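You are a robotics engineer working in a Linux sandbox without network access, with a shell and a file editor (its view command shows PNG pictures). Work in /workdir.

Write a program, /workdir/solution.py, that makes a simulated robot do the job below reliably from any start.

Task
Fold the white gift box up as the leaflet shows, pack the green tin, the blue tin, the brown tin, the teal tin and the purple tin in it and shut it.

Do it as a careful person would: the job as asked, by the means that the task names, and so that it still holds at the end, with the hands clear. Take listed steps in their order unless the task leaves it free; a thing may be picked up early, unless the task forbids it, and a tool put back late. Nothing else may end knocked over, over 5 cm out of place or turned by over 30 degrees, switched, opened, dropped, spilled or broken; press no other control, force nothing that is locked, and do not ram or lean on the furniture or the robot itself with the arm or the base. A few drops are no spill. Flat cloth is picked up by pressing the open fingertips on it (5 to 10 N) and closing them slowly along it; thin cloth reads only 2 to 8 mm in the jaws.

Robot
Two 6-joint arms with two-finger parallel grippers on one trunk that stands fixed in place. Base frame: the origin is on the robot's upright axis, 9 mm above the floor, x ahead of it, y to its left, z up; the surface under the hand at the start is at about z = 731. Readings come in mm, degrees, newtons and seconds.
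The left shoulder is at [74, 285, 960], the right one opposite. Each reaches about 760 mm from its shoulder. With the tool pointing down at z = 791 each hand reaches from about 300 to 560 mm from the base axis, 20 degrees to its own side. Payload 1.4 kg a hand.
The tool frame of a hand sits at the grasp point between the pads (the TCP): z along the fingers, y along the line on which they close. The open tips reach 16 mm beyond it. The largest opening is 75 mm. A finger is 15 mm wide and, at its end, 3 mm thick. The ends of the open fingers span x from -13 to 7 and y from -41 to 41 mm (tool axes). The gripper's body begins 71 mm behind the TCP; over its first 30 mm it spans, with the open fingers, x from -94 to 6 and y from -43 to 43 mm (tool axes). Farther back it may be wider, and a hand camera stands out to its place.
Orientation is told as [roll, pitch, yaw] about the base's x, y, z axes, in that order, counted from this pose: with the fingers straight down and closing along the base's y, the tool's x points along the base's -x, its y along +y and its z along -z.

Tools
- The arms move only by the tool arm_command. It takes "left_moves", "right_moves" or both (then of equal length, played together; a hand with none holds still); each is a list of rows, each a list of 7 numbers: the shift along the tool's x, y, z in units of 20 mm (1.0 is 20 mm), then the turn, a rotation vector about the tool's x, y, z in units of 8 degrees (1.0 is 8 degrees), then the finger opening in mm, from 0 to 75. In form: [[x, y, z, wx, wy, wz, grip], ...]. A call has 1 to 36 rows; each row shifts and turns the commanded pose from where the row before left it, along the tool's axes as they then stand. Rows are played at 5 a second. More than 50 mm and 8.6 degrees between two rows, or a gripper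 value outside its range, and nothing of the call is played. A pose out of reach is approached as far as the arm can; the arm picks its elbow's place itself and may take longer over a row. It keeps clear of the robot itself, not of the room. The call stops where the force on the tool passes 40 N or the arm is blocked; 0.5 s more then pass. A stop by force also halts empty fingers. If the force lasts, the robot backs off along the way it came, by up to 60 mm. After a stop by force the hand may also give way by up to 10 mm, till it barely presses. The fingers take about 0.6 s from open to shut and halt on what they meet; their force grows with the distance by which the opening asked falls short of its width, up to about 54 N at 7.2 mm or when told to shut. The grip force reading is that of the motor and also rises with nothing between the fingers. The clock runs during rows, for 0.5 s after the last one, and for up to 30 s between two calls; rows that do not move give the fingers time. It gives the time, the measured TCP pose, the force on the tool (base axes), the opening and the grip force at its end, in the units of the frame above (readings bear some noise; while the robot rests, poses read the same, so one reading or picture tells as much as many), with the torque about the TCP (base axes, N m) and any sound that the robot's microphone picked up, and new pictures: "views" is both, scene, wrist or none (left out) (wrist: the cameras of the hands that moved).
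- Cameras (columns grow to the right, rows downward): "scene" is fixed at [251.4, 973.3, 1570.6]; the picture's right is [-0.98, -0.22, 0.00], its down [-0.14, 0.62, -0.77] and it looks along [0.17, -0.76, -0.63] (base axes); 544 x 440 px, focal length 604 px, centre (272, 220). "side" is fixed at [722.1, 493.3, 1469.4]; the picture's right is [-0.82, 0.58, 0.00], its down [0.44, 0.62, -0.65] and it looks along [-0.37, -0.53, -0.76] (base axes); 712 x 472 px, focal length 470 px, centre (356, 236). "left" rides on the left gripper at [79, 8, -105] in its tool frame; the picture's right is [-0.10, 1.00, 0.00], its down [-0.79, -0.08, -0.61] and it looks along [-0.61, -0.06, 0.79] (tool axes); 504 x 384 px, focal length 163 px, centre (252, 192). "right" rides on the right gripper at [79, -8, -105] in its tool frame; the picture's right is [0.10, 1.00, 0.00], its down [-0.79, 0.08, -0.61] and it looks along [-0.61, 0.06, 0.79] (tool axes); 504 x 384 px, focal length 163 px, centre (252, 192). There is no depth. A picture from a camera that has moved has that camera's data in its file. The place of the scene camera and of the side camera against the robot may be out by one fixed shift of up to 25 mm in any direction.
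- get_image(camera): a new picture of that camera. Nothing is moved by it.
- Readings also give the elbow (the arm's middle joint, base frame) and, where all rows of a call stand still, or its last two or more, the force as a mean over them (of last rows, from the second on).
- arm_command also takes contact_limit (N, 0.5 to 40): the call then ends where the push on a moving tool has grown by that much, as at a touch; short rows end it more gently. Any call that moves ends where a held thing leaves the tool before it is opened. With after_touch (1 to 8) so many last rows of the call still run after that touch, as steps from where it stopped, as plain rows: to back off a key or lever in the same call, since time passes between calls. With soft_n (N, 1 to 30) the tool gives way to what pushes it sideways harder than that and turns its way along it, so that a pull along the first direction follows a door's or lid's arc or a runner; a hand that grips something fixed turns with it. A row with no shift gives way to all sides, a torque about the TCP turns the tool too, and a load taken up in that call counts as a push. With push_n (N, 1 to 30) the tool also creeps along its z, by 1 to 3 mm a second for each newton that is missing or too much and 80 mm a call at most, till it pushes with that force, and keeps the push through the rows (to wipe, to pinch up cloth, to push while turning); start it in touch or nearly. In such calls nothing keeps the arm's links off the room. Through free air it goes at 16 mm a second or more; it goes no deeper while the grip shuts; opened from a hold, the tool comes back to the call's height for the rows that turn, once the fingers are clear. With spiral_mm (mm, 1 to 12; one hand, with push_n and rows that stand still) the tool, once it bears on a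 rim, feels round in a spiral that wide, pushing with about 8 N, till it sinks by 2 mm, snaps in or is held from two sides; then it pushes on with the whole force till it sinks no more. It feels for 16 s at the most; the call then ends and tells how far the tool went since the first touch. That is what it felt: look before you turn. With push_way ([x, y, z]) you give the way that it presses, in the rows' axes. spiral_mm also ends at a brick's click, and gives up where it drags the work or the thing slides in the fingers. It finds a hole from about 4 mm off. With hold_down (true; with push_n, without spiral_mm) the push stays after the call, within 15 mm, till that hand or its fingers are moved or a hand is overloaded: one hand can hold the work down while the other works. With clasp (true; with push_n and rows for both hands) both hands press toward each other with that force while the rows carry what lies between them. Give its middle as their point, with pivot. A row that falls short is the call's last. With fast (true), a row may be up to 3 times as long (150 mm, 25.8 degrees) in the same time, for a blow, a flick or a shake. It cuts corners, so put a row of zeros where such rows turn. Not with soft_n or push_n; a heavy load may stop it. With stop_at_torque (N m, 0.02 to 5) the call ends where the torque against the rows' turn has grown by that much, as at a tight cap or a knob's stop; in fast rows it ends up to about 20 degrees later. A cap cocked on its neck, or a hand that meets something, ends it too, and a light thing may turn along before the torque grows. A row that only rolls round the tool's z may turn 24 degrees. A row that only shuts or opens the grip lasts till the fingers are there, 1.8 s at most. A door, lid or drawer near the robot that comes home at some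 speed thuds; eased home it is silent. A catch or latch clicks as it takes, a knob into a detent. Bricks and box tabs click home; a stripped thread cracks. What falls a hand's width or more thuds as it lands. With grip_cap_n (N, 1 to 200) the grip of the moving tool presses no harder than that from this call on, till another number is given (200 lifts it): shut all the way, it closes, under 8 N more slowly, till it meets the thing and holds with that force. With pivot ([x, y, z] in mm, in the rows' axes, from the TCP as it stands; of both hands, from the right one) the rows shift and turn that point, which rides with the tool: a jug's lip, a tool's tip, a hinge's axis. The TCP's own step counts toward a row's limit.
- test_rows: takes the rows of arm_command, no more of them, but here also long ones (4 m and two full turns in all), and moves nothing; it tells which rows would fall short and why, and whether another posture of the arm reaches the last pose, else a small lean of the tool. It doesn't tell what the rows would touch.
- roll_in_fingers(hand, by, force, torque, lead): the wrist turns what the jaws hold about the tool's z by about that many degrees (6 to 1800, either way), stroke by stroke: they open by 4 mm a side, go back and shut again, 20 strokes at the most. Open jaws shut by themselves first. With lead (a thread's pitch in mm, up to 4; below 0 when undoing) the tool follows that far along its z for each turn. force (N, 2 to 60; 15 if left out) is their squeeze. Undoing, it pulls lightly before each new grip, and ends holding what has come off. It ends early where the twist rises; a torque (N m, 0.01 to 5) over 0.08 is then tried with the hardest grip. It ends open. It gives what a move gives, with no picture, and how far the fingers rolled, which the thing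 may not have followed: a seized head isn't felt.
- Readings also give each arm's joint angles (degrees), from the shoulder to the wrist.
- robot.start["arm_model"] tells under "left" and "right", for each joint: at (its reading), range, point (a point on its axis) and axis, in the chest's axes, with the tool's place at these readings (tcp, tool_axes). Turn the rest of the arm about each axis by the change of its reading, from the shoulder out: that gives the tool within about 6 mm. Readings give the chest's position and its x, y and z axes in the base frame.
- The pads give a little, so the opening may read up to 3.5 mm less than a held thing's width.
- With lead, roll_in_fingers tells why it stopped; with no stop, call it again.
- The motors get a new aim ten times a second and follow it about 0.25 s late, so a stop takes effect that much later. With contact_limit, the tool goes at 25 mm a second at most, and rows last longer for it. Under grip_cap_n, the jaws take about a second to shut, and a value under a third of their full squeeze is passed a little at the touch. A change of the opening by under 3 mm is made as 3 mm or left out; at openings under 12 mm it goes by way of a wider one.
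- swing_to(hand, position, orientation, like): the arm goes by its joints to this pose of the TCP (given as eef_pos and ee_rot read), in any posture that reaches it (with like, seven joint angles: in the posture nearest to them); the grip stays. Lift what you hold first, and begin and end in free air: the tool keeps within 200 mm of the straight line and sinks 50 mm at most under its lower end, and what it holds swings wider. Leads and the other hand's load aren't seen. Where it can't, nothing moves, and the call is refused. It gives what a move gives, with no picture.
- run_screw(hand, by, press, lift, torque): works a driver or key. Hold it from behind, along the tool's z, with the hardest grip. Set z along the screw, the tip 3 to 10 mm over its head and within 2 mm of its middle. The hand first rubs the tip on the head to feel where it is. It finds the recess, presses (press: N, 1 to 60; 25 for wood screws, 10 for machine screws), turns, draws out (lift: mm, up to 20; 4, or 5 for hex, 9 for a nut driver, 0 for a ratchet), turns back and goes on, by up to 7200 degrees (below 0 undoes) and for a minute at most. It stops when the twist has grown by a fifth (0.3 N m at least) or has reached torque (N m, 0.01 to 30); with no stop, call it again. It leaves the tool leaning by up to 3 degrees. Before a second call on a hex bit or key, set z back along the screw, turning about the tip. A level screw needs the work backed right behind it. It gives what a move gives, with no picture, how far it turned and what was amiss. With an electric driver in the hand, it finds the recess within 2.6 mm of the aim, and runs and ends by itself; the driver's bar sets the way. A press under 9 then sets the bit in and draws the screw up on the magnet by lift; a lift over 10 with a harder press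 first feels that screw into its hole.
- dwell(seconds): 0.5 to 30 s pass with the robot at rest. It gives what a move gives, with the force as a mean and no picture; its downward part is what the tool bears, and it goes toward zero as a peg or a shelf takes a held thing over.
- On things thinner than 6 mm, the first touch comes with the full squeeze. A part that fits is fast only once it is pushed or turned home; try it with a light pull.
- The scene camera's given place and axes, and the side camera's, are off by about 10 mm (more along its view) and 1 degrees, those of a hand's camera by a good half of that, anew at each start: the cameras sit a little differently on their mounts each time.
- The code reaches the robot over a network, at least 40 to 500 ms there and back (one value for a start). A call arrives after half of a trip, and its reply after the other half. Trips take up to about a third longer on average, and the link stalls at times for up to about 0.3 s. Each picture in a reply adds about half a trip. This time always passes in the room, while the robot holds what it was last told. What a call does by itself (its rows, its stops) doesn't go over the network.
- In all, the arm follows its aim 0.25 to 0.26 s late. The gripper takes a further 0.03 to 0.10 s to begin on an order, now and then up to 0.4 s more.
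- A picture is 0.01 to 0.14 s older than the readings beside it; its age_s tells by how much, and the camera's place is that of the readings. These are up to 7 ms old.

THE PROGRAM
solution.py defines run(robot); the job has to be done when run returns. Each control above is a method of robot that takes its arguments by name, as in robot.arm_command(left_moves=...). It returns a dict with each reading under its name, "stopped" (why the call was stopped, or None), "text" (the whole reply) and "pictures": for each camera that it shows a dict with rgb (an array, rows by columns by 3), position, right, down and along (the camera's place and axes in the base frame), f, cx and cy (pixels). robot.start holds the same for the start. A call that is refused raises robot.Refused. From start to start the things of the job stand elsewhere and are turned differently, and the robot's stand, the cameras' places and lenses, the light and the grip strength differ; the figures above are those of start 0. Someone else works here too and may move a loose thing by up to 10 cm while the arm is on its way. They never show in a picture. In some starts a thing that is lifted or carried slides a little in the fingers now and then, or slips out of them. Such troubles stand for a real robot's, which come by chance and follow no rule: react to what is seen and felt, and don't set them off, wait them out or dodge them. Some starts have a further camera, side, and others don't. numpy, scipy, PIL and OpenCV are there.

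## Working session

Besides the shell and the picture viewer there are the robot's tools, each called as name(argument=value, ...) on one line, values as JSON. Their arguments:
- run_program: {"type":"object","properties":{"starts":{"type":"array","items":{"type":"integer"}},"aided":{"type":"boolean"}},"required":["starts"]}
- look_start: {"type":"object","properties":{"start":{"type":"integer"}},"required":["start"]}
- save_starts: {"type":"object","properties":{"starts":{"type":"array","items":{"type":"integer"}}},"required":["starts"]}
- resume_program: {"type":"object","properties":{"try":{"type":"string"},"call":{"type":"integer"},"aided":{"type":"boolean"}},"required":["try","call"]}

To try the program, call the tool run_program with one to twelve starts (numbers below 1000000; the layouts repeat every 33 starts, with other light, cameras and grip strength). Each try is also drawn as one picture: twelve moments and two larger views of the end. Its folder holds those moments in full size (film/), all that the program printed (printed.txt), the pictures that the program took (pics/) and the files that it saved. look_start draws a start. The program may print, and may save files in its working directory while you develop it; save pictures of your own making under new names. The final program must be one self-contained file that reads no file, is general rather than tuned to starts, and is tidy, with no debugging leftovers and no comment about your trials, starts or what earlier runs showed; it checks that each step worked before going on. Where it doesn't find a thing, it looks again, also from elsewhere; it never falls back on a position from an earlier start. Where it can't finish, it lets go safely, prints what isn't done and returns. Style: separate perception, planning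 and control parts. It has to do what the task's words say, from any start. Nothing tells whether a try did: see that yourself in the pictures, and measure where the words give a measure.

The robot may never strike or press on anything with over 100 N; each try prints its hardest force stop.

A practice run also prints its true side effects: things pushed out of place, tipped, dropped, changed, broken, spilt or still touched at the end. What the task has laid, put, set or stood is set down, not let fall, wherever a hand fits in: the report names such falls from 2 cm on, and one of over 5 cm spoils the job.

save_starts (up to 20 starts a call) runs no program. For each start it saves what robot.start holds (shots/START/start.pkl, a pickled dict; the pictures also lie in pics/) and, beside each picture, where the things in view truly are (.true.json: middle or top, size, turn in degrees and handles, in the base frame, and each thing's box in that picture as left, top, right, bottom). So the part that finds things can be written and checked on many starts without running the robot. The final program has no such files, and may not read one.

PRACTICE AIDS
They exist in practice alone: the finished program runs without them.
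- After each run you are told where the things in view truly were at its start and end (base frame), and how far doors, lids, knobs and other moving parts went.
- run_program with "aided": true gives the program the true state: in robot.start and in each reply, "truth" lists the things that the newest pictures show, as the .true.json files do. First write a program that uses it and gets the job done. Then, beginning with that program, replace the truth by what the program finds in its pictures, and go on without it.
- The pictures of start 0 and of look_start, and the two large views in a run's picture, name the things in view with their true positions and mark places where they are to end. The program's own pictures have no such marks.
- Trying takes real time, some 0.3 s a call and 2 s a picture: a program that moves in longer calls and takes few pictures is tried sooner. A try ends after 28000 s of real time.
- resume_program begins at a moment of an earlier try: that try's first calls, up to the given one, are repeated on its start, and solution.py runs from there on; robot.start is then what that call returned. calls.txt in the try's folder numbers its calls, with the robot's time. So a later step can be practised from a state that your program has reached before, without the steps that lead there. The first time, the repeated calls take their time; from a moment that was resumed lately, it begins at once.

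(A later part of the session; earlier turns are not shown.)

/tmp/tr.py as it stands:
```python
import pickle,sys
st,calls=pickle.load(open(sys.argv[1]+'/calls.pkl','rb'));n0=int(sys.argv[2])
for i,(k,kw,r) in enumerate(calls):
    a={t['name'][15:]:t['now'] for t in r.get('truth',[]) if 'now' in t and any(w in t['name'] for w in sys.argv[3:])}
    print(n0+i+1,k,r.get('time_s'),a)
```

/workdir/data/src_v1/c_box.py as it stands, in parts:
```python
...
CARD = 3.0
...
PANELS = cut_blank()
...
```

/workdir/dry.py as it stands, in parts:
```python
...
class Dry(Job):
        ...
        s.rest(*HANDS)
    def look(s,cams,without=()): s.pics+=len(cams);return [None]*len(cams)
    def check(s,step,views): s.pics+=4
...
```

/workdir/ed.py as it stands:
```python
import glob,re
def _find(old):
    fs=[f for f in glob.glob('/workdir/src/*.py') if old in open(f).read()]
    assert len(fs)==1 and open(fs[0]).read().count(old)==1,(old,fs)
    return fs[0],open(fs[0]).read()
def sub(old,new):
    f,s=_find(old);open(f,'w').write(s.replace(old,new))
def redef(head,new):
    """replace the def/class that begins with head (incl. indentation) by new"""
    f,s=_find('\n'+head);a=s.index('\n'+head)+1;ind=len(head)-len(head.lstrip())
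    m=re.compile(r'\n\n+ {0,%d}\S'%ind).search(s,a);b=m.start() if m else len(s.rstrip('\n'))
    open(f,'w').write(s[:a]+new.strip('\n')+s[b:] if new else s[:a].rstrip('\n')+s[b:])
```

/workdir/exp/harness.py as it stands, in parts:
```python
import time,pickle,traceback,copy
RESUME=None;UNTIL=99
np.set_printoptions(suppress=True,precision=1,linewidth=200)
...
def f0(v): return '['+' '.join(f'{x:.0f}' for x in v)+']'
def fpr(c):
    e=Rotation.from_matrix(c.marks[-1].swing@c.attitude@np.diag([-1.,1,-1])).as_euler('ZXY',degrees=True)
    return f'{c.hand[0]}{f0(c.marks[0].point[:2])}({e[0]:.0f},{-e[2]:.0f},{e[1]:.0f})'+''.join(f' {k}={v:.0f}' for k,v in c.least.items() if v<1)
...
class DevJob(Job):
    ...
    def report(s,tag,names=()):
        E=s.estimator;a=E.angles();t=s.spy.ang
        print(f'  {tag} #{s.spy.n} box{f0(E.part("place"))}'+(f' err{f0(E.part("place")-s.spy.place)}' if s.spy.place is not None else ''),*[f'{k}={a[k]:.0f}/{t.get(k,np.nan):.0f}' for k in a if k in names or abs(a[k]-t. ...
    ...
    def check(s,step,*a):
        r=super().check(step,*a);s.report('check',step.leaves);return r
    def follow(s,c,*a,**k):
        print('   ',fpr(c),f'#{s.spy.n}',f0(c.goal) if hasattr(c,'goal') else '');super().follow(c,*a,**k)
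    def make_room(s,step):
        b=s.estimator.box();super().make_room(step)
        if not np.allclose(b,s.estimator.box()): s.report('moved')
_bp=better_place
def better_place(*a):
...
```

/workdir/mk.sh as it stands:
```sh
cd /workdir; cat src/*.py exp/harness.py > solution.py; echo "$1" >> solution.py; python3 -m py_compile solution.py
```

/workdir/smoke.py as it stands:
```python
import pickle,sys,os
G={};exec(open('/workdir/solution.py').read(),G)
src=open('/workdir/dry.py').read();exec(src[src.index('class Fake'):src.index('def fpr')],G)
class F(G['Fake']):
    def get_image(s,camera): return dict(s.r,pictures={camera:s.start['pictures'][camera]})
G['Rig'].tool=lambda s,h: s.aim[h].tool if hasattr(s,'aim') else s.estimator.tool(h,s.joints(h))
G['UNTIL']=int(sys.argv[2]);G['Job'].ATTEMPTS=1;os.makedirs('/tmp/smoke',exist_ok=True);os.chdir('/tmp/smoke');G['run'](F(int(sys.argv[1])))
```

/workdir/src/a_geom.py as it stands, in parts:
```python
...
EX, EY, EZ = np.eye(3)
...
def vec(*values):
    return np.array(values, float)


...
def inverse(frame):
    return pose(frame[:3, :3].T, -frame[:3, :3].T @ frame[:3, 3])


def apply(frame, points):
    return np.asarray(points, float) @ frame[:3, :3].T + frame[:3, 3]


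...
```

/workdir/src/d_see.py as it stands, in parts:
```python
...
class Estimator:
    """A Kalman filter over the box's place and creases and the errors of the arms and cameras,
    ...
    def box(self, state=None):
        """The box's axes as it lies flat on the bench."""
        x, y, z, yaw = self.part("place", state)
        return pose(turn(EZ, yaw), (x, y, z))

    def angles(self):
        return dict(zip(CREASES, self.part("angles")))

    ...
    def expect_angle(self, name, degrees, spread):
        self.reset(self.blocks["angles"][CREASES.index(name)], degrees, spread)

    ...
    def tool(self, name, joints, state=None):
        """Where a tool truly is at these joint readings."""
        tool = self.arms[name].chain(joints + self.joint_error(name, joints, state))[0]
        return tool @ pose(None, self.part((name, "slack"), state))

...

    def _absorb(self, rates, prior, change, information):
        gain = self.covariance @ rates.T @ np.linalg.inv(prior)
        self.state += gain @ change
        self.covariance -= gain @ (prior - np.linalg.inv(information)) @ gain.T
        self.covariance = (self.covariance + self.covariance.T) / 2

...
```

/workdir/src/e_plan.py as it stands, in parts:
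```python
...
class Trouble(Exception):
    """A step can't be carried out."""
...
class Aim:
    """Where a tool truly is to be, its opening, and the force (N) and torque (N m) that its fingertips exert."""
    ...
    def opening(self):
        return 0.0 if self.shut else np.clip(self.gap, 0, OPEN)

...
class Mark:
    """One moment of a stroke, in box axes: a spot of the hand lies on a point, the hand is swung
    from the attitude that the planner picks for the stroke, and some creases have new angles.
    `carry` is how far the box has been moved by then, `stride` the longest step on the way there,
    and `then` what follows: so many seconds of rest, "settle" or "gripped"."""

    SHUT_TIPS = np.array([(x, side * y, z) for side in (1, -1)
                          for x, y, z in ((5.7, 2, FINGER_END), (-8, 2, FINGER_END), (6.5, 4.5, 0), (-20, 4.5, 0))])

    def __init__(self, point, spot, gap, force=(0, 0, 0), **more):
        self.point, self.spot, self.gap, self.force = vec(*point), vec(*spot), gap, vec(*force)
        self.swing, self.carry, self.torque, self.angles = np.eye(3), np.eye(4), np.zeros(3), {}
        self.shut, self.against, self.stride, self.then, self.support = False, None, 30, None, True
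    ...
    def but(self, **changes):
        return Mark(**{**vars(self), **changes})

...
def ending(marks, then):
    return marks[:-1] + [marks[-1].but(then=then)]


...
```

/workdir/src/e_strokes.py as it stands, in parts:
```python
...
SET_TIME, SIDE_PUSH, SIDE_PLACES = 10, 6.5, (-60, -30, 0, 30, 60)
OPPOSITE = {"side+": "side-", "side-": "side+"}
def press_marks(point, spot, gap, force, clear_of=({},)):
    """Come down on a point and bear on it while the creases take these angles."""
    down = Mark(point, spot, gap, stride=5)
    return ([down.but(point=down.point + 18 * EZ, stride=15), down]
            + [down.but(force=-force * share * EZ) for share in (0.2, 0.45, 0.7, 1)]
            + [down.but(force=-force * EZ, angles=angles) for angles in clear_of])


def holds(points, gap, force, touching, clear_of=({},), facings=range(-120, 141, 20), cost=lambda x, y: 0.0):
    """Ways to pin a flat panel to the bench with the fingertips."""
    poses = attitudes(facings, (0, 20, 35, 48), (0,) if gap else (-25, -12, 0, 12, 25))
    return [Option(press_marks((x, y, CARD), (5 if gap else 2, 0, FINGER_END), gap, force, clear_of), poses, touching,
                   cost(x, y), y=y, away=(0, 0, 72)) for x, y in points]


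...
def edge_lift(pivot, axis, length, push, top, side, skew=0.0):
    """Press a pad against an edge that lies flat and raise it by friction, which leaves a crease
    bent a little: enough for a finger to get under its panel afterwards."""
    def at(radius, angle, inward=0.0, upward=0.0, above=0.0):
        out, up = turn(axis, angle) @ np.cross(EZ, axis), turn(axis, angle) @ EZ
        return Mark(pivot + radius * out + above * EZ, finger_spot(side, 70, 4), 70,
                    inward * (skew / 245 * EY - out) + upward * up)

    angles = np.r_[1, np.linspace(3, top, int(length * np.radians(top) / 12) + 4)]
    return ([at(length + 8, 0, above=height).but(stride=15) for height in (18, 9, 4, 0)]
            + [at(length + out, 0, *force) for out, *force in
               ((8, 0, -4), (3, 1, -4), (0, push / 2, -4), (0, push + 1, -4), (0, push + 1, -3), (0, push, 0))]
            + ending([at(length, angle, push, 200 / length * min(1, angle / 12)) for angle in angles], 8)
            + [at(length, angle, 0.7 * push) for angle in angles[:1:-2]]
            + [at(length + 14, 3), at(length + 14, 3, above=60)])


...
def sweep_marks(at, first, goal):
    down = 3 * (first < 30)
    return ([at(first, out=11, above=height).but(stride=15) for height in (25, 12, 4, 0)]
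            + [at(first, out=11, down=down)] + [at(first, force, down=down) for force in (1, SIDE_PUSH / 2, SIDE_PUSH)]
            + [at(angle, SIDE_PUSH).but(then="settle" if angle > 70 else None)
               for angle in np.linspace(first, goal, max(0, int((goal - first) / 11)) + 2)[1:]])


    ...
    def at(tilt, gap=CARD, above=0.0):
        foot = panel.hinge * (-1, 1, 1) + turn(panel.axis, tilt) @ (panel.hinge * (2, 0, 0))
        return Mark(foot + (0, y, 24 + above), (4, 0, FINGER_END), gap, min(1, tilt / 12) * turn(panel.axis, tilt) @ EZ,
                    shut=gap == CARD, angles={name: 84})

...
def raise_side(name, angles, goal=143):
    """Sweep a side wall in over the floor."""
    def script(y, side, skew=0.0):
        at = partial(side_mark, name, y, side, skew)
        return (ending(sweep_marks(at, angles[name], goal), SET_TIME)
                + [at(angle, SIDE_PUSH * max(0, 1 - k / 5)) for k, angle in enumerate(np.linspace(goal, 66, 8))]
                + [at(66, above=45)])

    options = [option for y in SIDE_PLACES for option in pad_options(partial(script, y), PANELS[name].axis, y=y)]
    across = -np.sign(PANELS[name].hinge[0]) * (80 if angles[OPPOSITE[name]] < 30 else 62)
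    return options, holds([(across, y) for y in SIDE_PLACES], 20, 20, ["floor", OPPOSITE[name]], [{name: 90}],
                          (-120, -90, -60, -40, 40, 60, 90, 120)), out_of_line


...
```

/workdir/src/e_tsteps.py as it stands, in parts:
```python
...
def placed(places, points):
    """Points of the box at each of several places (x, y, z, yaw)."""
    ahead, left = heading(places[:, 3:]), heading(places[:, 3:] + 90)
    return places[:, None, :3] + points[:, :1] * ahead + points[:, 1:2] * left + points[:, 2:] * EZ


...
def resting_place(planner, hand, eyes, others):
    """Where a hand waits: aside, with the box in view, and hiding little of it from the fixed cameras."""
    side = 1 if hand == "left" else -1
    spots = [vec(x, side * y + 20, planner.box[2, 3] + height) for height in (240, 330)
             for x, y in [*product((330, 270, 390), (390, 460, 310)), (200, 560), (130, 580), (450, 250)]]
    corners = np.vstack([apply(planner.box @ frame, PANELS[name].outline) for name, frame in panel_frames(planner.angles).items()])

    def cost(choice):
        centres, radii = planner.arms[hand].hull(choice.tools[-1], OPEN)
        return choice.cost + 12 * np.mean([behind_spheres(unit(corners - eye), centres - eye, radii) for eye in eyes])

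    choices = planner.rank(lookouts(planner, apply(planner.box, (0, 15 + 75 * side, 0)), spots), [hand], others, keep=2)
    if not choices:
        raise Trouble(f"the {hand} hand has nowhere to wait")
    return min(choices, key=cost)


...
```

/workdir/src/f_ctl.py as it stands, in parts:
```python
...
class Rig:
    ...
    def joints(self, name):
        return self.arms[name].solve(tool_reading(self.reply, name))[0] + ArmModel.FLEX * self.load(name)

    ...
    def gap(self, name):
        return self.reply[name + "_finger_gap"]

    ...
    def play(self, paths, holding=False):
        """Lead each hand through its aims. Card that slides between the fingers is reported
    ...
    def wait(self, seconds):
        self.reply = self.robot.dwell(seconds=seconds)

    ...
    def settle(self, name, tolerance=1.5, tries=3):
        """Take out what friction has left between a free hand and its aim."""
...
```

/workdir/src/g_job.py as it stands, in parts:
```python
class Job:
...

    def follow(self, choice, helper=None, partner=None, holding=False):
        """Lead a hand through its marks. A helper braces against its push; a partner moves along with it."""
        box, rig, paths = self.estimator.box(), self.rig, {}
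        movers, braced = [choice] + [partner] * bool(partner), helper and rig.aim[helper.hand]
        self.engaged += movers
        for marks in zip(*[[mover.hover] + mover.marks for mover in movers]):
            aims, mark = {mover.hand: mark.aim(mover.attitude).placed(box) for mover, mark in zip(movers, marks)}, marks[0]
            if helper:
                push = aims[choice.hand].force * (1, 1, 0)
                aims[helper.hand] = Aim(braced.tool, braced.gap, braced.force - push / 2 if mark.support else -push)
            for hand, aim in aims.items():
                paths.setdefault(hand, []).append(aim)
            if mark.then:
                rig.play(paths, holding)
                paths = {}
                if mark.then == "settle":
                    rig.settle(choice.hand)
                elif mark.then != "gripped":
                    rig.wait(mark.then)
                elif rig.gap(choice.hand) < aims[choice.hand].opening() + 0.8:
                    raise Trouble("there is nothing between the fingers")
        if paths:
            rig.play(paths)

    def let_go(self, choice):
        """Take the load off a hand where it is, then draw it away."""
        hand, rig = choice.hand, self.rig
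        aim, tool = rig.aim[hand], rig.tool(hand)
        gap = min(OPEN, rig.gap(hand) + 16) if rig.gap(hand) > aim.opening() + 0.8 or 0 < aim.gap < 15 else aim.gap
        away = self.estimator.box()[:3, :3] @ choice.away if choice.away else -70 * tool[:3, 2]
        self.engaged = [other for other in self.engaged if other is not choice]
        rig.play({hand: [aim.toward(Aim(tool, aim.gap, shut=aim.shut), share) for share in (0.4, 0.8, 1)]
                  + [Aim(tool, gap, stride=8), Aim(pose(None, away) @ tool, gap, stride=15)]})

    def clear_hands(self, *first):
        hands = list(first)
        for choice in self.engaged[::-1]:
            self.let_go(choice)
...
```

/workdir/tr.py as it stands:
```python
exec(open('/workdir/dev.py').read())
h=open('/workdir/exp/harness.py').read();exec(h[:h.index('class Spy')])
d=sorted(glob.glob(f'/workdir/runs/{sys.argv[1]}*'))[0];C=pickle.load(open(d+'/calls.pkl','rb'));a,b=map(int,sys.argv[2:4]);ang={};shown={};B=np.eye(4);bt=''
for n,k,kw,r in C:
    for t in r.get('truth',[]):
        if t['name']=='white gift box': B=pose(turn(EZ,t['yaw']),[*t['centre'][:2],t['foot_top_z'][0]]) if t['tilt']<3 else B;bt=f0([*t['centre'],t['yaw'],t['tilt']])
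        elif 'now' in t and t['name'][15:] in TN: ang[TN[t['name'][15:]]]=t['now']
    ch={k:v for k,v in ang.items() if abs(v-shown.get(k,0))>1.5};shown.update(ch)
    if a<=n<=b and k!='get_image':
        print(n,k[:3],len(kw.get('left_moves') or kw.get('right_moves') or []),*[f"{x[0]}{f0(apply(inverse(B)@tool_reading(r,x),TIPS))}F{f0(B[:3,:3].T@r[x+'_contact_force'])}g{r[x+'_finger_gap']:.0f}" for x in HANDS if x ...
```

View /workdir/v/m.png

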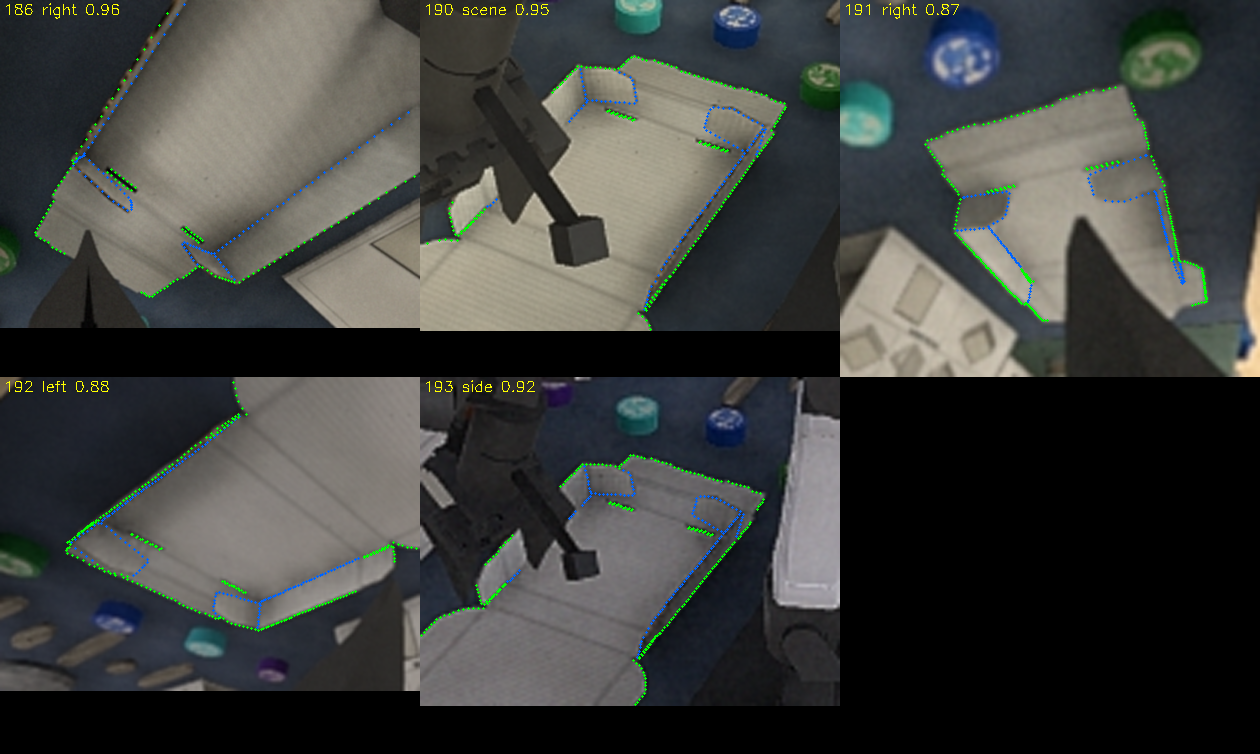

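```bash
cd /workdir && python3 - <<'E'
from ed import *
sub('''    across = -np.sign(PANELS[name].hinge[0]) * (80 if angles[OPPOSITE[name]] < 30 else 62)
    return options, holds([(across, y) for y in SIDE_PLACES], 20, 20, ["floor", OPPOSITE[name]], [{name: 90}],
''','''    low = angles[OPPOSITE[name]] < 30
    points = product(-np.sign(PANELS[name].hinge[0]) * (vec(78) if low else vec(62, 48)), SIDE_PLACES)
    return options, holds(points, 20, 20, ["floor"] + [OPPOSITE[name]] * int(low), [{name: 90}],
''')
sub(', (130, 580), (450, 250)]]',', (130, 580)]]')
sub('''    def _absorb(self''','''    def feel(self, name, joints, spot, height):
        """Take in that a spot of a hand bears on something of that height; gives how far off that was."""
        def above(state):
            return apply(inverse(self.box(state)) @ self.tool(name, joints, state), spot)[2] - height

        miss, noise = above(self.state), 0.7 ** 2
        rates = np.array([[above(self.state + 0.01 * row) - miss for row in np.eye(len(self.state))]]) / 0.01
        prior = rates @ self.covariance @ rates.T
        if abs(miss) < 13:
            self._absorb(rates, prior, -miss * prior[0] / (prior[0] + noise), 1 / prior + 1 / noise)
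        return miss

    def _absorb(self''')
sub('''            + [at(length + out, 0, *force) for out, *force in
               ((8, 0, -4), (3, 1, -4),''','''            + ending([at(length + 8, 0, 0, -down) for down in (3, 6)], "feel")
            + [at(length + out, 0, *force) for out, *force in
               ((8, 0, -4), (3, 1, -4),''')
sub('''            + [at(first, out=11, down=down)] + [at(first''','''            + ending([at(first, out=11, down=force) for force in (3, 6)], "feel") * bool(down)
            + [at(first, out=11, down=down)] + [at(first''')
sub('''    down = 3 * (first < 30)
''','''    down = 3 * (at(first).point[2] < 3)
''')
sub('''            + [down.but(force=-force * share * EZ) for share in (0.2, 0.45, 0.7, 1)]
''','''            + ending([down.but(force=-load * EZ) for load in (3, 6)], "feel" if point[2] == CARD else None)
            + [down.but(force=-load * EZ) for load in np.linspace(6, force, 4)[1:]]
''')
sub('''and `then` what follows: so many seconds of rest, "settle" or "gripped".''','''and `then` what follows: so many seconds of rest, "settle", "feel" or "gripped".''')
redef('    def follow(','''
    def follow(self, choice, helper=None, partner=None, holding=False):
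        """Lead a hand through its marks. A helper braces against its push; a partner moves along with it."""
        rig, paths = self.rig, {}
        movers, braced = [choice] + [partner] * bool(partner), helper and rig.aim[helper.hand]
        self.engaged += movers
        for marks in zip(*[[mover.hover] + mover.marks for mover in movers]):
            for mover, mark in zip(movers, marks):
                paths.setdefault(mover.hand, []).append(mark.aim(mover.attitude).placed(self.estimator.box()))
            mark, aim = marks[0], paths[choice.hand][-1]
            if helper:
                push = aim.force * (1, 1, 0)
                paths.setdefault(helper.hand, []).append(
                    Aim(braced.tool, braced.gap, braced.force - push / 2 if mark.support else -push))
            if mark.then:
                rig.play(paths, holding)
                paths = {}
            if mark.then == "settle":
                rig.settle(choice.hand)
            elif mark.then == "feel":
                for mover, mark in zip(movers, marks):
                    self.feel(mover, mark)
            elif mark.then == "gripped":
                if rig.gap(choice.hand) < aim.opening() + 0.8:
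                    raise Trouble("there is nothing between the fingers")
            elif mark.then:
                rig.wait(mark.then)
        if paths:
            rig.play(paths)

    def feel(self, choice, mark):
        """Correct the height by fingertips that bear on the bench, going lower if they don't yet."""
        for _ in range(2):
            if self.estimator.feel(choice.hand, self.rig.joints(choice.hand), mark.spot, mark.point[2]) > -3:
                return
            self.rig.play({choice.hand: [mark.aim(choice.attitude).placed(self.estimator.box())]})
''')
s=open('exp/harness.py').read()
s=s.replace("RESUME=None;UNTIL=99","RESUME=None;UNTIL=99;AID=True")
s=s.replace("s.report('check',step.leaves);return r","""s.report('check',step.leaves)
        for k,v in s.spy.ang.items():
            if AID and abs(s.estimator.angles()[k]-v)>12: s.estimator.expect_angle(k,v,3)
        return r""")
s=s.replace("_bp=better_place","""_fe=Estimator.feel
def _feel(s,*a):
    m=_fe(s,*a);FEEL.append(f'{m:.1f}');return m
FEEL=[];Estimator.feel=_feel
_bp=better_place""")
s=s.replace("""print('   ',fpr(c),f'#{s.spy.n}',f0(c.goal) if hasattr(c,'goal') else '');super().follow(c,*a,**k)""","""n=s.spy.n;FEEL.clear()
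        try: super().follow(c,*a,**k)
        finally: print('   ',fpr(c),f'#{n}',f0(c.goal) if hasattr(c,'goal') else '',*FEEL)""")
open('exp/harness.py','w').write(s)
s=open('dry.py').read()
s=s.replace("    def look(s,","    def feel(s,*a): pass\n    def look(s,")
open('dry.py','w').write(s)
E
./mk.sh; OMP_NUM_THREADS=1 python3 smoke.py 5 0 | cut -c1-200 | grep -v '^ *$'; grep -c OK /tmp/dryall.txt; grep -v ' OK ' /tmp/dryall.txt
```

```text
  survey #14 box[389 46 733 -2]
  tins te[504 -211] pu[623 -216] bl[399 -236] gr[275 -178] br[699 -128]
0 loosening side+ #14
    r[110 30](90,35,0) #16  -38.8 -38.8
    l[-143 60](-90,30,6) #22  -11.1 -10.1
  check #36 box[393 46 720 -2] side+=1/nan side-=-1/nan
Not done from loosening side+ on: the fold doesn't hold
END 34s cpu 36s calls 36 views 19
26
3 FAIL loosening side+: the fold doesn't hold @fold 409s !loosening side+: there is no better place for the box
11 FAIL folding back ear-: the fold doesn't hold @fold 115s !folding back ear-: there is no better place for the box
```

run_program(starts=[5,2,1], aided=true)

```text
start 5: the program ran to its end; ended at 1156 s after 421 calls; force stops 0; side effects: none; picture: runs/068_start5/film.png
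truly, at the start (base frame, mm): white gift box middle [378.0, 47.0, 739.0], turned -2.0 degrees; tin middle [264.0, -175.0, 750.0], turned 125.0 degrees; white gift box inside top [378.0, 49.0, 740.0], turned -2.0 degrees; tin middle [385.0, -234.0, 750.0], turned 14.0 degrees; tin middle [685.0, -129.0, 750.0], turned 140.0 degrees; tin middle [490.0, -208.0, 750.0], turned -169.0 degrees; tin middle [610.0, -216.0, 750.0], turned -102.0 degrees; white gift box left side middle [265.0, 51.0, 739.0], turned to 0.0 degrees (shut 90.0, open 0.0); white gift box left front ear middle [262.0, -69.0, 739.0], turned to 0.0 degrees (shut 90.0, open 0.0); white gift box left back ear middle [269.0, 169.0, 739.0], turned to 0.0 degrees (shut 90.0, open 0.0); white gift box front wall middle [375.0, -71.0, 739.0], turned to -0.0 degrees (shut 90.0, open 0.0); white gift box inner wall middle [373.0, -120.0, 739.0], turned to 0.0 degrees (shut 90.0, open 0.0); white gift box wall top middle [374.0, -96.0, 739.0], turned to 0.0 degrees (shut 90.0, open 0.0); white gift box back wall middle [382.0, 166.0, 739.0], turned to -0.0 degrees (shut 90.0, open 0.0); white gift box right side middle [491.0, 44.0, 739.0], turned to 0.0 degrees (shut 90.0, open 0.0); driftwood stick middle [289.0, -392.0, 746.0], turned -97.0 degrees
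truly, at the end (base frame, mm): white gift box middle [396.0, 213.0, 739.0], turned 14.0 degrees; tin middle [264.0, -175.0, 750.0], turned 125.0 degrees; white gift box inside top [396.0, 215.0, 740.0], turned 14.0 degrees; tin middle [385.0, -234.0, 750.0], turned 14.0 degrees; tin middle [685.0, -129.0, 750.0], turned 140.0 degrees; tin middle [490.0, -208.0, 750.0], turned -169.0 degrees; tin middle [610.0, -216.0, 750.0], turned -102.0 degrees; white gift box lid middle [341.0, 437.0, 748.0], turned to 6.1 degrees (shut 90.0, open 0.0); white gift box left lid wing middle [239.0, 415.0, 749.0], turned to 1.2 degrees (shut 90.0, open 0.0); white gift box left back ear middle [303.0, 289.0, 765.0], turned to 82.8 degrees (shut 90.0, open 0.0); white gift box lid flap middle [315.0, 542.0, 760.0], turned to 1.0 degrees (shut 90.0, open 0.0); white gift box back wall middle [368.0, 328.0, 739.0], turned to -0.0 degrees (shut 90.0, open 0.0); white gift box right back ear middle [448.0, 325.0, 767.0], turned to 82.6 degrees (shut 90.0, open 0.0); driftwood stick middle [347.0, -411.0, 746.0], turned -96.0 degrees; driftwood stick middle [289.0, -392.0, 746.0], turned -97.0 degrees; white gift box right lid wing middle [441.0, 465.0, 749.0], turned to 1.2 degrees (shut 90.0, open 0.0)
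truly, parts that move: white gift box left side turns from 90 (shut) to 0 (open) degrees: 0 at the start, 0 to 135.3 on the way, 77.1 at the end; white gift box left front ear turns from 90 (shut) to 0 (open) degrees: 0 at the start, -1.9 to 139.5 on the way, 82.2 at the end; white gift box left back ear turns from 90 (shut) to 0 (open) degrees: 0 at the start, -1.9 to 140.7 on the way, 82.8 at the end; white gift box front wall turns from 90 (shut) to 0 (open) degrees: -0 at the start, -0 to 93.7 on the way, 18.9 at the end; white gift box inner wall turns from 90 (shut) to 0 (open) degrees: 0 at the start, -1.3 to 33.7 on the way, 17.2 at the end; white gift box wall top turns from 90 (shut) to 0 (open) degrees: 0 at the start, -1.5 to 145 on the way, 82.7 at the end; white gift box back wall turns from 90 (shut) to 0 (open) degrees: -0 at the start, -0.6 to 12.2 on the way, -0 at the end; white gift box right side turns from 90 (shut) to 0 (open) degrees: 0 at the start, 0 to 135.1 on the way, 68.1 at the end
                                                                                                                                                                                                                                                                                                                                                                                                                                                                                                                                                                                                                                                                                                                                                                                                                                                                                                                                                                                                                                                                                                                                                                                                                                                                                                                                                                                                                           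                                                                                                                                                                                                                                                                                                                                                                                                                                                                                                                                                                                                                                                                                                                                                                                                                                                                                                                                                                                                                                                                                                                                                                       .

start 2: the program ran to its end; ended at 258 s after 86 calls; force stops 0; side effects: none; picture: runs/068_start2/film.png
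truly, at the start (base frame, mm): white gift box middle [355.0, 39.0, 744.0], turned -1.0 degrees; tin middle [436.0, -219.0, 756.0], turned 89.0 degrees; white gift box inside top [355.0, 41.0, 746.0], turned -1.0 degrees; tin middle [262.0, -205.0, 756.0], turned -22.0 degrees; tin middle [545.0, -143.0, 756.0], turned -175.0 degrees; tin middle [643.0, -70.0, 756.0], turned 123.0 degrees; tin middle [559.0, -45.0, 756.0], turned 105.0 degrees; white gift box inner wall middle [353.0, -128.0, 744.0], turned to 0.0 degrees (shut 90.0, open 0.0); white gift box wall top middle [353.0, -104.0, 744.0], turned to 0.0 degrees (shut 90.0, open 0.0); white gift box front wall middle [353.0, -79.0, 744.0], turned to -0.0 degrees (shut 90.0, open 0.0); white gift box left side middle [242.0, 41.0, 744.0], turned to 0.0 degrees (shut 90.0, open 0.0); white gift box left front ear middle [240.0, -79.0, 744.0], turned to -0.0 degrees (shut 90.0, open 0.0); white gift box left back ear middle [244.0, 159.0, 744.0], turned to 0.0 degrees (shut 90.0, open 0.0); driftwood stick middle [407.0, -373.0, 751.0], turned -88.0 degrees; driftwood stick middle [287.0, -383.0, 751.0], turned -93.0 degrees; white gift box right front ear middle [466.0, -83.0, 744.0], turned to -0.0 degrees (shut 90.0, open 0.0)
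truly, at the end (base frame, mm): white gift box middle [360.0, 38.0, 744.0], turned 0.0 degrees; tin middle [436.0, -219.0, 756.0], turned 89.0 degrees; white gift box inside top [360.0, 39.0, 746.0], turned 0.0 degrees; tin middle [262.0, -205.0, 756.0], turned -22.0 degrees; tin middle [545.0, -143.0, 756.0], turned -175.0 degrees; tin middle [643.0, -70.0, 756.0], turned 123.0 degrees; tin middle [559.0, -45.0, 756.0], turned 105.0 degrees; driftwood stick middle [347.0, -398.0, 751.0], turned -92.0 degrees; driftwood stick middle [287.0, -383.0, 751.0], turned -93.0 degrees; driftwood stick middle [407.0, -373.0, 751.0], turned -88.0 degrees; white gift box lid flap middle [361.0, 378.0, 744.0], turned to -0.0 degrees (shut 90.0, open 0.0); driftwood stick middle [467.0, -409.0, 751.0], turned -96.0 degrees; white gift box lid middle [360.0, 269.0, 744.0], turned to 0.0 degrees (shut 90.0, open 0.0); white gift box left lid wing middle [257.0, 272.0, 744.0], turned to -0.0 degrees (shut 90.0, open 0.0); new spool middle [366.0, 612.0, 763.0], turned 180.0 degrees; driftwood stick middle [527.0, -389.0, 751.0], turned -89.0 degrees
truly, parts that move: white gift box inner wall turns from 90 (shut) to 0 (open) degrees: 0 at the start, 0 to 0 on the way, -0 at the end; white gift box wall top turns from 90 (shut) to 0 (open) degrees: 0 at the start, 0 to 0 on the way, -0 at the end; white gift box front wall turns from 90 (shut) to 0 (open) degrees: -0 at the start, -0 to 0.8 on the way, 0.8 at the end; white gift box left side turns from 90 (shut) to 0 (open) degrees: 0 at the start, 0 to 0.4 on the way, 0.2 at the end; white gift box left front ear turns from 90 (shut) to 0 (open) degrees: -0 at the start, -0 to -0 on the way, -0 at the end; white gift box left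 back ear turns from 90 (shut) to 0 (open) degrees: 0 at the start, 0 to 0.6 on the way, 0.4 at the end; white gift box right front ear turns from 90 (shut) to 0 (open) degrees: -0 at the start, -0 to 0.1 on the way, 0.1 at the end; white gift box lid turns from 90 (shut) to 0 (open) degrees: 0 at the start, 0 to 0 on the way, 0 at the end
                                                                                                                                                                                                                                                                                                                                                                                                                                                                                                                                                                                                                                                                                                                                                                                                                                                                                                                                                                                                                                                                                                                                                                                                                                                                                                                                                                                                                                                                                                                                                                                                                                                                                                                                                                                                                                                                                                                                                                                                                                                                                                                                          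                                                                                                                                                                                                                                                                                                                                                                                                                                                        .

start 1: the program ran to its end; ended at 968 s after 344 calls; force stops 0; side effects: none; picture: runs/068_start1/film.png
truly, at the start (base frame, mm): white gift box middle [359.0, 98.0, 733.0], turned -25.0 degrees; tin middle [361.0, -276.0, 744.0], turned -158.0 degrees; white gift box inside top [360.0, 100.0, 734.0], turned -25.0 degrees; tin middle [504.0, -196.0, 744.0], turned -7.0 degrees; tin middle [434.0, -183.0, 744.0], turned 6.0 degrees; tin middle [253.0, -122.0, 744.0], turned -104.0 degrees; tin middle [656.0, -226.0, 744.0], turned -135.0 degrees; white gift box front wall middle [309.0, -8.0, 733.0], turned to -0.0 degrees (shut 90.0, open 0.0); white gift box left front ear middle [206.0, 38.0, 733.0], turned to -0.0 degrees (shut 90.0, open 0.0); white gift box wall top middle [298.0, -31.0, 733.0], turned to 0.0 degrees (shut 90.0, open 0.0); white gift box inner wall middle [287.0, -53.0, 733.0], turned to 0.0 degrees (shut 90.0, open 0.0); white gift box left side middle [257.0, 147.0, 733.0], turned to 0.0 degrees (shut 90.0, open 0.0); white gift box right front ear middle [410.0, -59.0, 733.0], turned to 0.0 degrees (shut 90.0, open 0.0); white gift box right side middle [462.0, 50.0, 733.0], turned to 0.0 degrees (shut 90.0, open 0.0); white gift box back wall middle [410.0, 205.0, 733.0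], turned to 0.0 degrees (shut 90.0, open 0.0); white gift box left back ear middle [308.0, 253.0, 733.0], turned to 0.0 degrees (shut 90.0, open 0.0)
truly, at the end (base frame, mm): white gift box middle [400.0, 163.0, 733.0], turned -19.0 degrees; tin middle [361.0, -276.0, 744.0], turned -158.0 degrees; white gift box inside top [400.0, 165.0, 734.0], turned -19.0 degrees; tin middle [504.0, -196.0, 744.0], turned -7.0 degrees; tin middle [434.0, -183.0, 744.0], turned 6.0 degrees; tin middle [253.0, -122.0, 744.0], turned -104.0 degrees; tin middle [656.0, -226.0, 744.0], turned -135.0 degrees; white gift box left lid wing middle [378.0, 418.0, 733.0], turned to 1.3 degrees (shut 90.0, open 0.0); white gift box left back ear middle [362.0, 276.0, 759.0], turned to 86.0 degrees (shut 90.0, open 0.0); driftwood stick middle [271.0, -465.0, 740.0], turned -96.0 degrees; driftwood stick middle [391.0, -461.0, 740.0], turned -91.0 degrees; driftwood stick middle [330.0, -483.0, 740.0], turned -95.0 degrees; new spool middle [396.0, 525.0, 751.0], turned 177.0 degrees; drag knob middle [296.0, 530.0, 741.0], turned -93.0 degrees; white gift box lid middle [475.0, 381.0, 733.0], turned to 0.0 degrees (shut 90.0, open 0.0); driftwood stick middle [449.0, -499.0, 740.0], turned -99.0 degrees
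truly, parts that move: white gift box front wall turns from 90 (shut) to 0 (open) degrees: -0 at the start, -0 to 2 on the way, 0.3 at the end; white gift box left front ear turns from 90 (shut) to 0 (open) degrees: -0 at the start, -0.8 to 142.6 on the way, 84.4 at the end; white gift box wall top turns from 90 (shut) to 0 (open) degrees: 0 at the start, -0.4 to 1.1 on the way, -0.3 at the end; white gift box inner wall turns from 90 (shut) to 0 (open) degrees: 0 at the start, -0.1 to 0.1 on the way, -0.1 at the end; white gift box left side turns from 90 (shut) to 0 (open) degrees: 0 at the start, 0 to 134.6 on the way, 76.6 at the end; white gift box right front ear turns from 90 (shut) to 0 (open) degrees: 0 at the start, -1.1 to 135.4 on the way, 79.9 at the end; white gift box right side turns from 90 (shut) to 0 (open) degrees: 0 at the start, 0 to 134.8 on the way, 76.7 at the end; white gift box back wall turns from 90 (shut) to 0 (open) degrees: 0 at the start, -0.7 to 12.8 on the way, -0 at the end
                                                                                                                                                                                                                                                                                                                                                                                                                                                                                                                                                                                                                                                                                                                                                                                                                                                                                                                                                                                                                                                                                                                                                                                                                                                                                                                                                                                                                              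                                                                                                                                                                                                                                                                                                                                                                                                                                                                                                                                                                                                                                                                                                                                                                                                                                                                                                                                                                                                                                                                                                                                                                    .
```

```bash
cd /workdir && cat > show.sh <<'E'
for r in $(ls -d /workdir/runs/* | sort | tail -${1:-1}); do echo "== ${r##*/}"; grep -v '^ *\.\?$' $r/printed.txt | tr '\n' '~' | sed 's/~  *\([^ ]\)/ |\1/g; s/  */ /g' | tr '~' '\n' | tail -${2:-60} | cut -c1-${3:-900}; done
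E
./show.sh 3
```

```text
== 068_start1
 survey #14 box[353 102 727 -25] err[-6 4 -4 0] |tins br[430 -179]e6 gr[359 -274]e3 pu[651 -222]e6 bl[501 -190]e7 te[250 -119]e4
0 loosening side+ #14 |r[110 30](120,35,0) #16 -0.5 |l[-143 60](90,-0,-6) #20 0.3 |check #32 box[352 104 730 -25] err[-7 5 -1 1] side+=7/6 side-=1/1 |r[110 30](120,35,0) #34 0.3 |l[-143 60](90,-0,-6) #38 -0.0 |check #50 box[355 106 730 -24] err[-7 7 -1 1] side+=12/14 side-=-0/1
1 loosening side- #50 |l[-110 30](90,-0,0) #52 -0.4 |r[145 0](90,30,6) #56 0.4 |check #77 box[354 105 731 -25] err[-7 6 -0 0] side+=52/51 side-=9/11
2 raising side+ #77 |l[-78 30](90,-0,0) #79 -0.4 |r[130 -30](90,42,6) #83 |check #122 box[353 104 730 -25] err[-7 6 -1 1] side+=81/80
3 raising side- #122 |r[48 0](120,35,0) #124 -0.7 |l[-146 60](90,-0,-6) #128 0.1 |check #168 box[355 103 730 -26] err[-8 6 -1 0] side-=77/80
4 folding front ear+ #168 |l[0 115](60,-0,0) #170 -0.9 |r[108 -132](-44,-11,-11) #174 |check #185 box[355 104 730 -25] err[-8 7 -1 1] front ear+=80/80
5 folding front ear- #185 |goal [395 179 -17] [] |r[0 -165](60,-0,0) #189 1.0 -0.7 |r[0 -165](-15,-0,0) #201 -0.4 -0.5 |r[0 -165](-15,-0,0) #213 0.0 -0.5 |moved #221 box[391 172 731 -18] err[-9 9 -0 1] |l[0 115](40,-0,0) #223 -0.6 |r[-110 -132](-30,-15,0) box=1 #227 |check #238 box[391 173 731 -18] err[-10 10 -0 1] front ear-=87/84
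6 folding back ear+ #238 |r[0 -160](-20,-0,0) #240 -0.3 |l[109 132](120,-15,0) #244 |check #255 box[391 172 731 -18] err[-9 9 -0 1] back ear+=81/82
7 folding back ear- #255 |r[0 -115](-0,-0,0) #257 -0.0 |l[-110 132](90,0,-15) #261 |check #272 box[391 172 730 -18] err[-9 9 -1 1] back ear-=85/86
8 loosening the front wall #272 |l[0 60](40,-0,0) #274 -0.6 |r[0 -195](-0,15,6) #278 1.2 |check #290 box[390 173 731 -18] err[-10 10 -0 1] front=-0/0 |l[0 60](40,-0,0) #292 -1.1 |r[0 -195](-0,15,6) #296 0.9 |check #308 box[390 173 731 -18] err[-10 10 0 1] front=-0/0 |l[0 60](40,-0,0) #310 -0.6 |r[0 -195](-0,15,6) #314 1.1 |check #326 box[389 173 732 -18] err[-11 10 1 1] front=-0/0 |l[0 60](40,-0,0) #328 -0.7 |r[0 -195](-0,15,6) #332 0.7 |check #344 box[389 173 732 -18] err[-11 10 1 1] front=-0/0
Not done from loosening the front wall on: the fold doesn't hold
END 1039s cpu 168s calls 344 views 121
== 068_start2
 survey #14 box[360 38 737 -1] err[5 -1 -6 0] |tins br[548 -144]e4 gr[444 -222]e9 bl[267 -206]e5 pu[562 -45]e3 te[657 -78]e16
0 loosening side+ #14 |r[110 0](90,48,0) #16 1.8 |l[-143 60](-78,-0,6) #20 1.9 |check #32 box[358 38 740 -1] err[2 -1 -3 0] side+=0/-0 side-=2/0 |r[110 0](90,48,0) #34 0.7 |l[-143 60](-78,-0,6) #38 0.8 |check #50 box[359 37 741 -1] err[1 -1 -2 0] side+=1/0 side-=3/0 |r[110 0](90,48,0) #52 1.2 |l[-143 60](-78,-0,6) #56 0.7 |check #68 box[359 37 741 -1] err[0 -1 -2 -1] side+=1/-0 side-=2/0 |r[110 0](90,48,0) #70 0.8 |l[-143 60](-78,-0,6) #74 0.5 |check #86 box[360 36 741 -0] err[0 -2 -2 -0] side+=1/-0 side-=2/0
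Not done from loosening side+ on: the fold doesn't hold
END 287s cpu 61s calls 86 views 40
== 068_start5
 survey #14 box[388 46 733 -2] err[10 -1 -4 0] |tins te[502 -210]e12 pu[622 -218]e12 bl[396 -235]e11 gr[274 -176]e10 br[697 -130]e12
0 loosening side+ #14 |r[110 30](90,35,0) #16 0.7 |l[-143 60](-90,30,6) #20 2.5 |check #32 box[384 45 736 -2] err[5 -2 -1 0] side+=10/12 side-=-0/0
1 loosening side- #32 |l[-110 -30](-90,-0,0) #34 0.1 |r[146 -60](90,30,6) #38 1.7 |check #59 box[386 43 737 -3] err[6 -3 -0 -1] side+=55/49 side-=8/11
2 raising side+ #59 |r[-78 0](60,20,0) #61 1.7 |l[129 60](90,-0,6) #66 |check #102 box[385 43 737 -2] err[5 -3 0 -0] side+=81/80
3 raising side- #102 |r[48 0](120,35,0) #104 -0.5 |l[-146 60](-90,42,6) #108 0.4 |check #147 box[384 43 737 -3] err[2 -4 -0 -1] side-=81/80
4 folding front ear+ #147 |l[0 115](40,-0,0) #149 -0.2 |r[108 -132](-60,-0,0) #153 |check #164 box[384 43 737 -3] err[2 -4 -0 -1] front ear+=83/82
5 folding front ear- #164 |l[0 115](-0,-0,0) #166 0.1 |r[-108 -132](-60,-0,0) #170 |check #181 box[384 44 736 -3] err[3 -3 -1 -1] front ear-=2/82
6 folding back ear+ #181 |r[0 -160](-40,-0,0) #183 0.4 |l[108 132](75,15,0) #187 |check #198 box[383 43 736 -3] err[2 -4 -1 -1] back ear+=82/83
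7 folding back ear- #198 |r[0 -115](20,-0,0) #200 0.3 |l[-108 132](74,-11,-14) #204 |check #215 box[383 43 736 -3] err[2 -4 -1 -1] back ear-=-1/83
8 loosening the front wall #215 |l[0 60](40,-0,0) #217 0.3 |r[0 -195](-0,15,6) #221 1.2 |check #233 box[383 44 736 -3] err[2 -3 -1 -1] front=10/12
9 locking the front wall #233 |goal [423 119 21] [] |r[0 -165](-30,20,0) #237 0.8 -0.1 |r[0 -165](-15,20,0) #249 0.7 0.1 |r[0 -165](-15,20,0) #261 0.3 0.4 |moved #269 box[423 115 737 18] err[5 -4 -0 -1] |l[0 60](40,-0,0) #271 0.1 |r[45 -200](-0,20,0) #275 
locking the front wall: no hand can get there |check #285 box[404 149 737 19] err[5 -1 0 -0] side+=82/80 side-=80/81 front ear+=89/82 front ear-=90/82 front=52/52 rim=37/37 inner=33/9 |l[0 60](40,-0,0) #287 -0.7 |!! 293 ['stopped in row 2 (right hand): the held thing left the tool; the commanded pose is now the measured one'] |r[-45 -133](-0,20,0) #291 |l[70 -92](-20,15,-36) #297 |check #313 box[400 172 737 15] err[4 -4 0 -1] side+=77/80 side-=83/65 front ear+=96/82 front ear-=91/72 front=48/46 rim=35/32 inner=-4/7 |goal [400 172 15] [] |l[0 60](40,-0,0) #315 0.4 |r[45 -150](-0,32,0) #319 
locking the front wall: no hand can get there |check #329 box[398 193 738 15] err[5 -4 1 -1] side+=81/80 side-=80/81 front ear+=84/82 front ear-=85/82 front=40/42 rim=36/54 inner=31/9 |l[0 60](40,-0,0) #331 -0.6 |r[-45 -137](-0,20,0) #335 |l[70 -92](-40,15,-24) #340 |check #354 box[393 195 738 14] err[7 -1 1 0] side+=77/68 side-=73/77 front ear+=96/102 front ear-=90/82 front=89/19 rim=21/83 inner=35/17
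10 loosening the lid #354 |r[0 35](-60,-0,25) #356 2.1 |l[0 366](-0,-0,-6) #360 2.5 |check #372 box[392 198 738 14] err[5 1 1 0] lid=6/5
11 raising the back wall #372 |!! 377 ['stopped in row 7 (right hand): the arm was blocked (hand on something outside); the commanded pose is now the '] |r[-45 -20](0,35,25) #375 3.6
raising the back wall: stopped in row 7 (right hand): the arm was blocked (hand on something outside); the commanded pose is now the measured one |check #384 box[391 197 738 14] err[5 1 1 0] back=-1/-0 lid=7/6 |!! 389 ['stopped in row 7 (right hand): the arm was blocked (hand on something outside); the commanded pose is now the '] |r[-45 -20](0,35,25) #387 3.2
raising the back wall: stopped in row 7 (right hand): the arm was blocked (hand on something outside); the commanded pose is now the measured one |check #396 box[394 202 738 14] err[4 0 1 0] back=-1/-0 lid=7/6 |!! 401 ['stopped in row 7 (right hand): the arm was blocked (hand on something outside); the commanded pose is now the '] |r[-45 -20](0,35,25) #399 2.2
raising the back wall: stopped in row 7 (right hand): the arm was blocked (hand on something outside); the commanded pose is now the measured one |check #409 box[397 206 738 14] err[4 -2 1 -0] back=-0/-0 lid=7/6 |!! 414 ['stopped in row 7 (right hand): the arm was blocked (hand on something outside); the commanded pose is now the '] |r[-45 -20](0,35,25) #412 2.8
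raising the back wall: stopped in row 7 (right hand): the arm was blocked (hand on something outside); the commanded pose is now the measured one |check #421 box[400 212 738 14] err[4 -1 1 -0] back=-0/-0 lid=7/6
Not done from raising the back wall on: the fold doesn't hold
END 1214s cpu 177s calls 421 views 148
```

```bash
cd /workdir && python3 tr.py 068_start5 238 281 | grep -v "arm [0-9]* .\[[^]]* 2[34][0-9]\]"; grep -n -A16 "^def hem" exp/lib3.py | cut -c1-330
```

```text
238 arm 11 l[1 186 0]F[-0 -1 9]g50 r[4 -170 2]F[-0 -0 7]g50 [381 47 739 -2 0] inner=0 front=0
239 arm 26 l[-11 200 60]F[1 -0 -1]g50 r[42 -153 62]F[-5 -4 0]g50 [411 104 739 14 0] front=6
246 arm 21 r[5 -173 76]F[-2 -1 1]g50 [411 104 739 14 0]
248 arm 32 l[0 185 71]F[0 -0 1]g50 [411 104 739 14 0]
250 arm 11 l[1 185 0]F[1 0 10]g50 r[6 -166 2]F[-1 -2 7]g50 [411 104 739 14 0] front=0
251 arm 26 l[-8 189 60]F[1 1 -0]g50 r[20 -161 62]F[0 -0 -2]g50 [417 118 739 18 0] rim=0 front=7
258 arm 21 r[6 -171 75]F[-5 -1 -0]g50 [417 118 739 18 0]
260 arm 31 l[-1 243 72]F[1 -0 -0]g50 [417 118 739 18 0]
262 arm 11 l[-2 244 1]F[1 1 8]g50 r[5 -168 3]F[-4 -1 7]g50 [417 118 739 18 0] front=0
263 arm 26 l[-9 245 60]F[0 0 -1]g50 r[15 -165 60]F[0 0 -1]g50 [418 119 739 19 0] front=6
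270 arm 23 l[1 65 71]F[1 -0 -0]g40 [418 119 739 19 0]
272 arm 11 l[-1 66 1]F[1 0 8]g40 [418 119 739 19 0]
273 arm 4 l[-2 68 -1]F[-1 2 27]g40 [418 119 739 19 0]
274 arm 24 r[42 -202 97]F[-7 0 1]g0 [418 119 739 19 0]
276 arm 36 l[-3 67 -1]F[-2 1 29]g40 r[41 -83 42]F[-0 -1 12]g52 [418 119 739 19 0] inner=16 front ear-=114 rim=59 front=94 front ear+=114
277 arm 17 l[-3 67 -1]F[-0 0 28]g40 r[45 -77 49]F[-2 1 12]g11 [418 119 739 19 0] inner=19 rim=66 front=92 side-=84 side+=84
278 arm 9 l[-3 65 74]F[-0 1 -1]g40 [418 119 739 19 0]
279 arm 11 r[28 -115 114]F[5 2 -0]g26 [399 150 739 19 0] inner=9 rim=37 front=52 side-=81 side+=80 front ear+=82
98:def hem_marks(side,th0,lean=25,r=34):
99-    M=lambda *a,**k:roll_mark(side,*a,**k);sin,cos=lambda a:np.sin(np.radians(a)),lambda a:np.cos(np.radians(a))
100-    out=[M(-90*cos(th0)-14,max(1,90*sin(th0)-18),lean)]+[M(-80*cos(t)-4,max(1,90*sin(t)-16),lean,0,(2.5,0),front=t) for t in np.linspace(th0,90,5)]
101-    for al in range(10,91,10):
102-        u=r*sin(al)-4*cos(al)
103-        out+=[M(u,45+r*cos(al)+1.5*sin(al),lean,u+22,(4.5*cos(al),-5.5*sin(al)),front=90,rim=al)]
104-    down=[M(np.interp(z,(30,46),(30,r)),z,np.interp(z,(18,38),(0,lean)),np.interp(z,(32,46),(36,r+22)),(np.interp(z,(34,46),(2,0)),-np.interp(z,(10,35),(3,7))),front=90,rim=90,inner=np.degrees(np.arctan2(46.5-z,r-6.8))) for z in np.arange(43,9,-3)]
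105-    shut=[M(g-1.5,10,0,g,(1,-2),front=90,rim=90,inner=90) for g in (28,23,18,14,10)]
106-    return out,down,shut+[M(8.5,10,0,10,(1,-2),True,front=90,rim=90,inner=90)]*3
107:def hem(d,hc,hand):
108-    opts=[];e=apply(panel_frames(d.spy.ang)['inner'],(0,-187,1.5));th0=np.degrees(np.arctan2(e[2]-1.5,-96.5-e[1]));assert th0>6
109-    for f in (0,180):
110-        side=1 if f==0 else -1;a,b,c=hem_marks(side,th0)
111-        opts+=[Option(hand,[a[0],a[5],a[-1],b[-1],c[-1]],attitudes([f],(20,),(0,),lambda f,p,r:(p/80)**2),ALL,side=side)]
112-    c=d.planner().best(opts,d.others());tell(c)
113-    a,b,s=hem_marks(c.side,th0)
114-    d.to(c,a[0],top=110);both(d,c,hc,a[1:6],'wall',stride=10);both(d,c,hc,a[6:12],'60');both(d,c,hc,a[12:],'90');both(d,c,hc,b,'down');both(d,c,hc,s[:5],'shut');both(d,c,hc,s[4:5],'shut')
115-    for n in ('front','rim','inner'): d.fake(n,90)
116-    unhold(d,hc)
117-    att=attitudes((-120,-105,-90,-75,-60,60,75,90),(-15,0,10,20,30),(-15,0,15),lambda f,p,r:(p/40)**2+(r/40)**2+((abs(f)-90)/60)**2)
118-    P=lambda x,z,F=0:Mark((x,-92,z),(-1,0,FINGER_END),0,(0,0,-F))
119-    pc=d.planner().best([Option(hc.hand,[P(x,60),P(x,46,25)],att,ALL,x=x) for x in (40,55,70)],d.others());tell(pc)
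120-    d.to(pc,P(pc.x,60),top=90);d.do(pc,[P(pc.x,50)],'touch',stride=4)
121-    for F in (6,12,18,24,30): d.do(pc,[P(pc.x,48,F-3),P(pc.x,48,F)],'press',stride=4)
122-    d.wait(8)
123-    d.do(pc,[P(pc.x,48,F) for F in (20,10,0)]+[P(pc.x,100)],'free',look=True)
```

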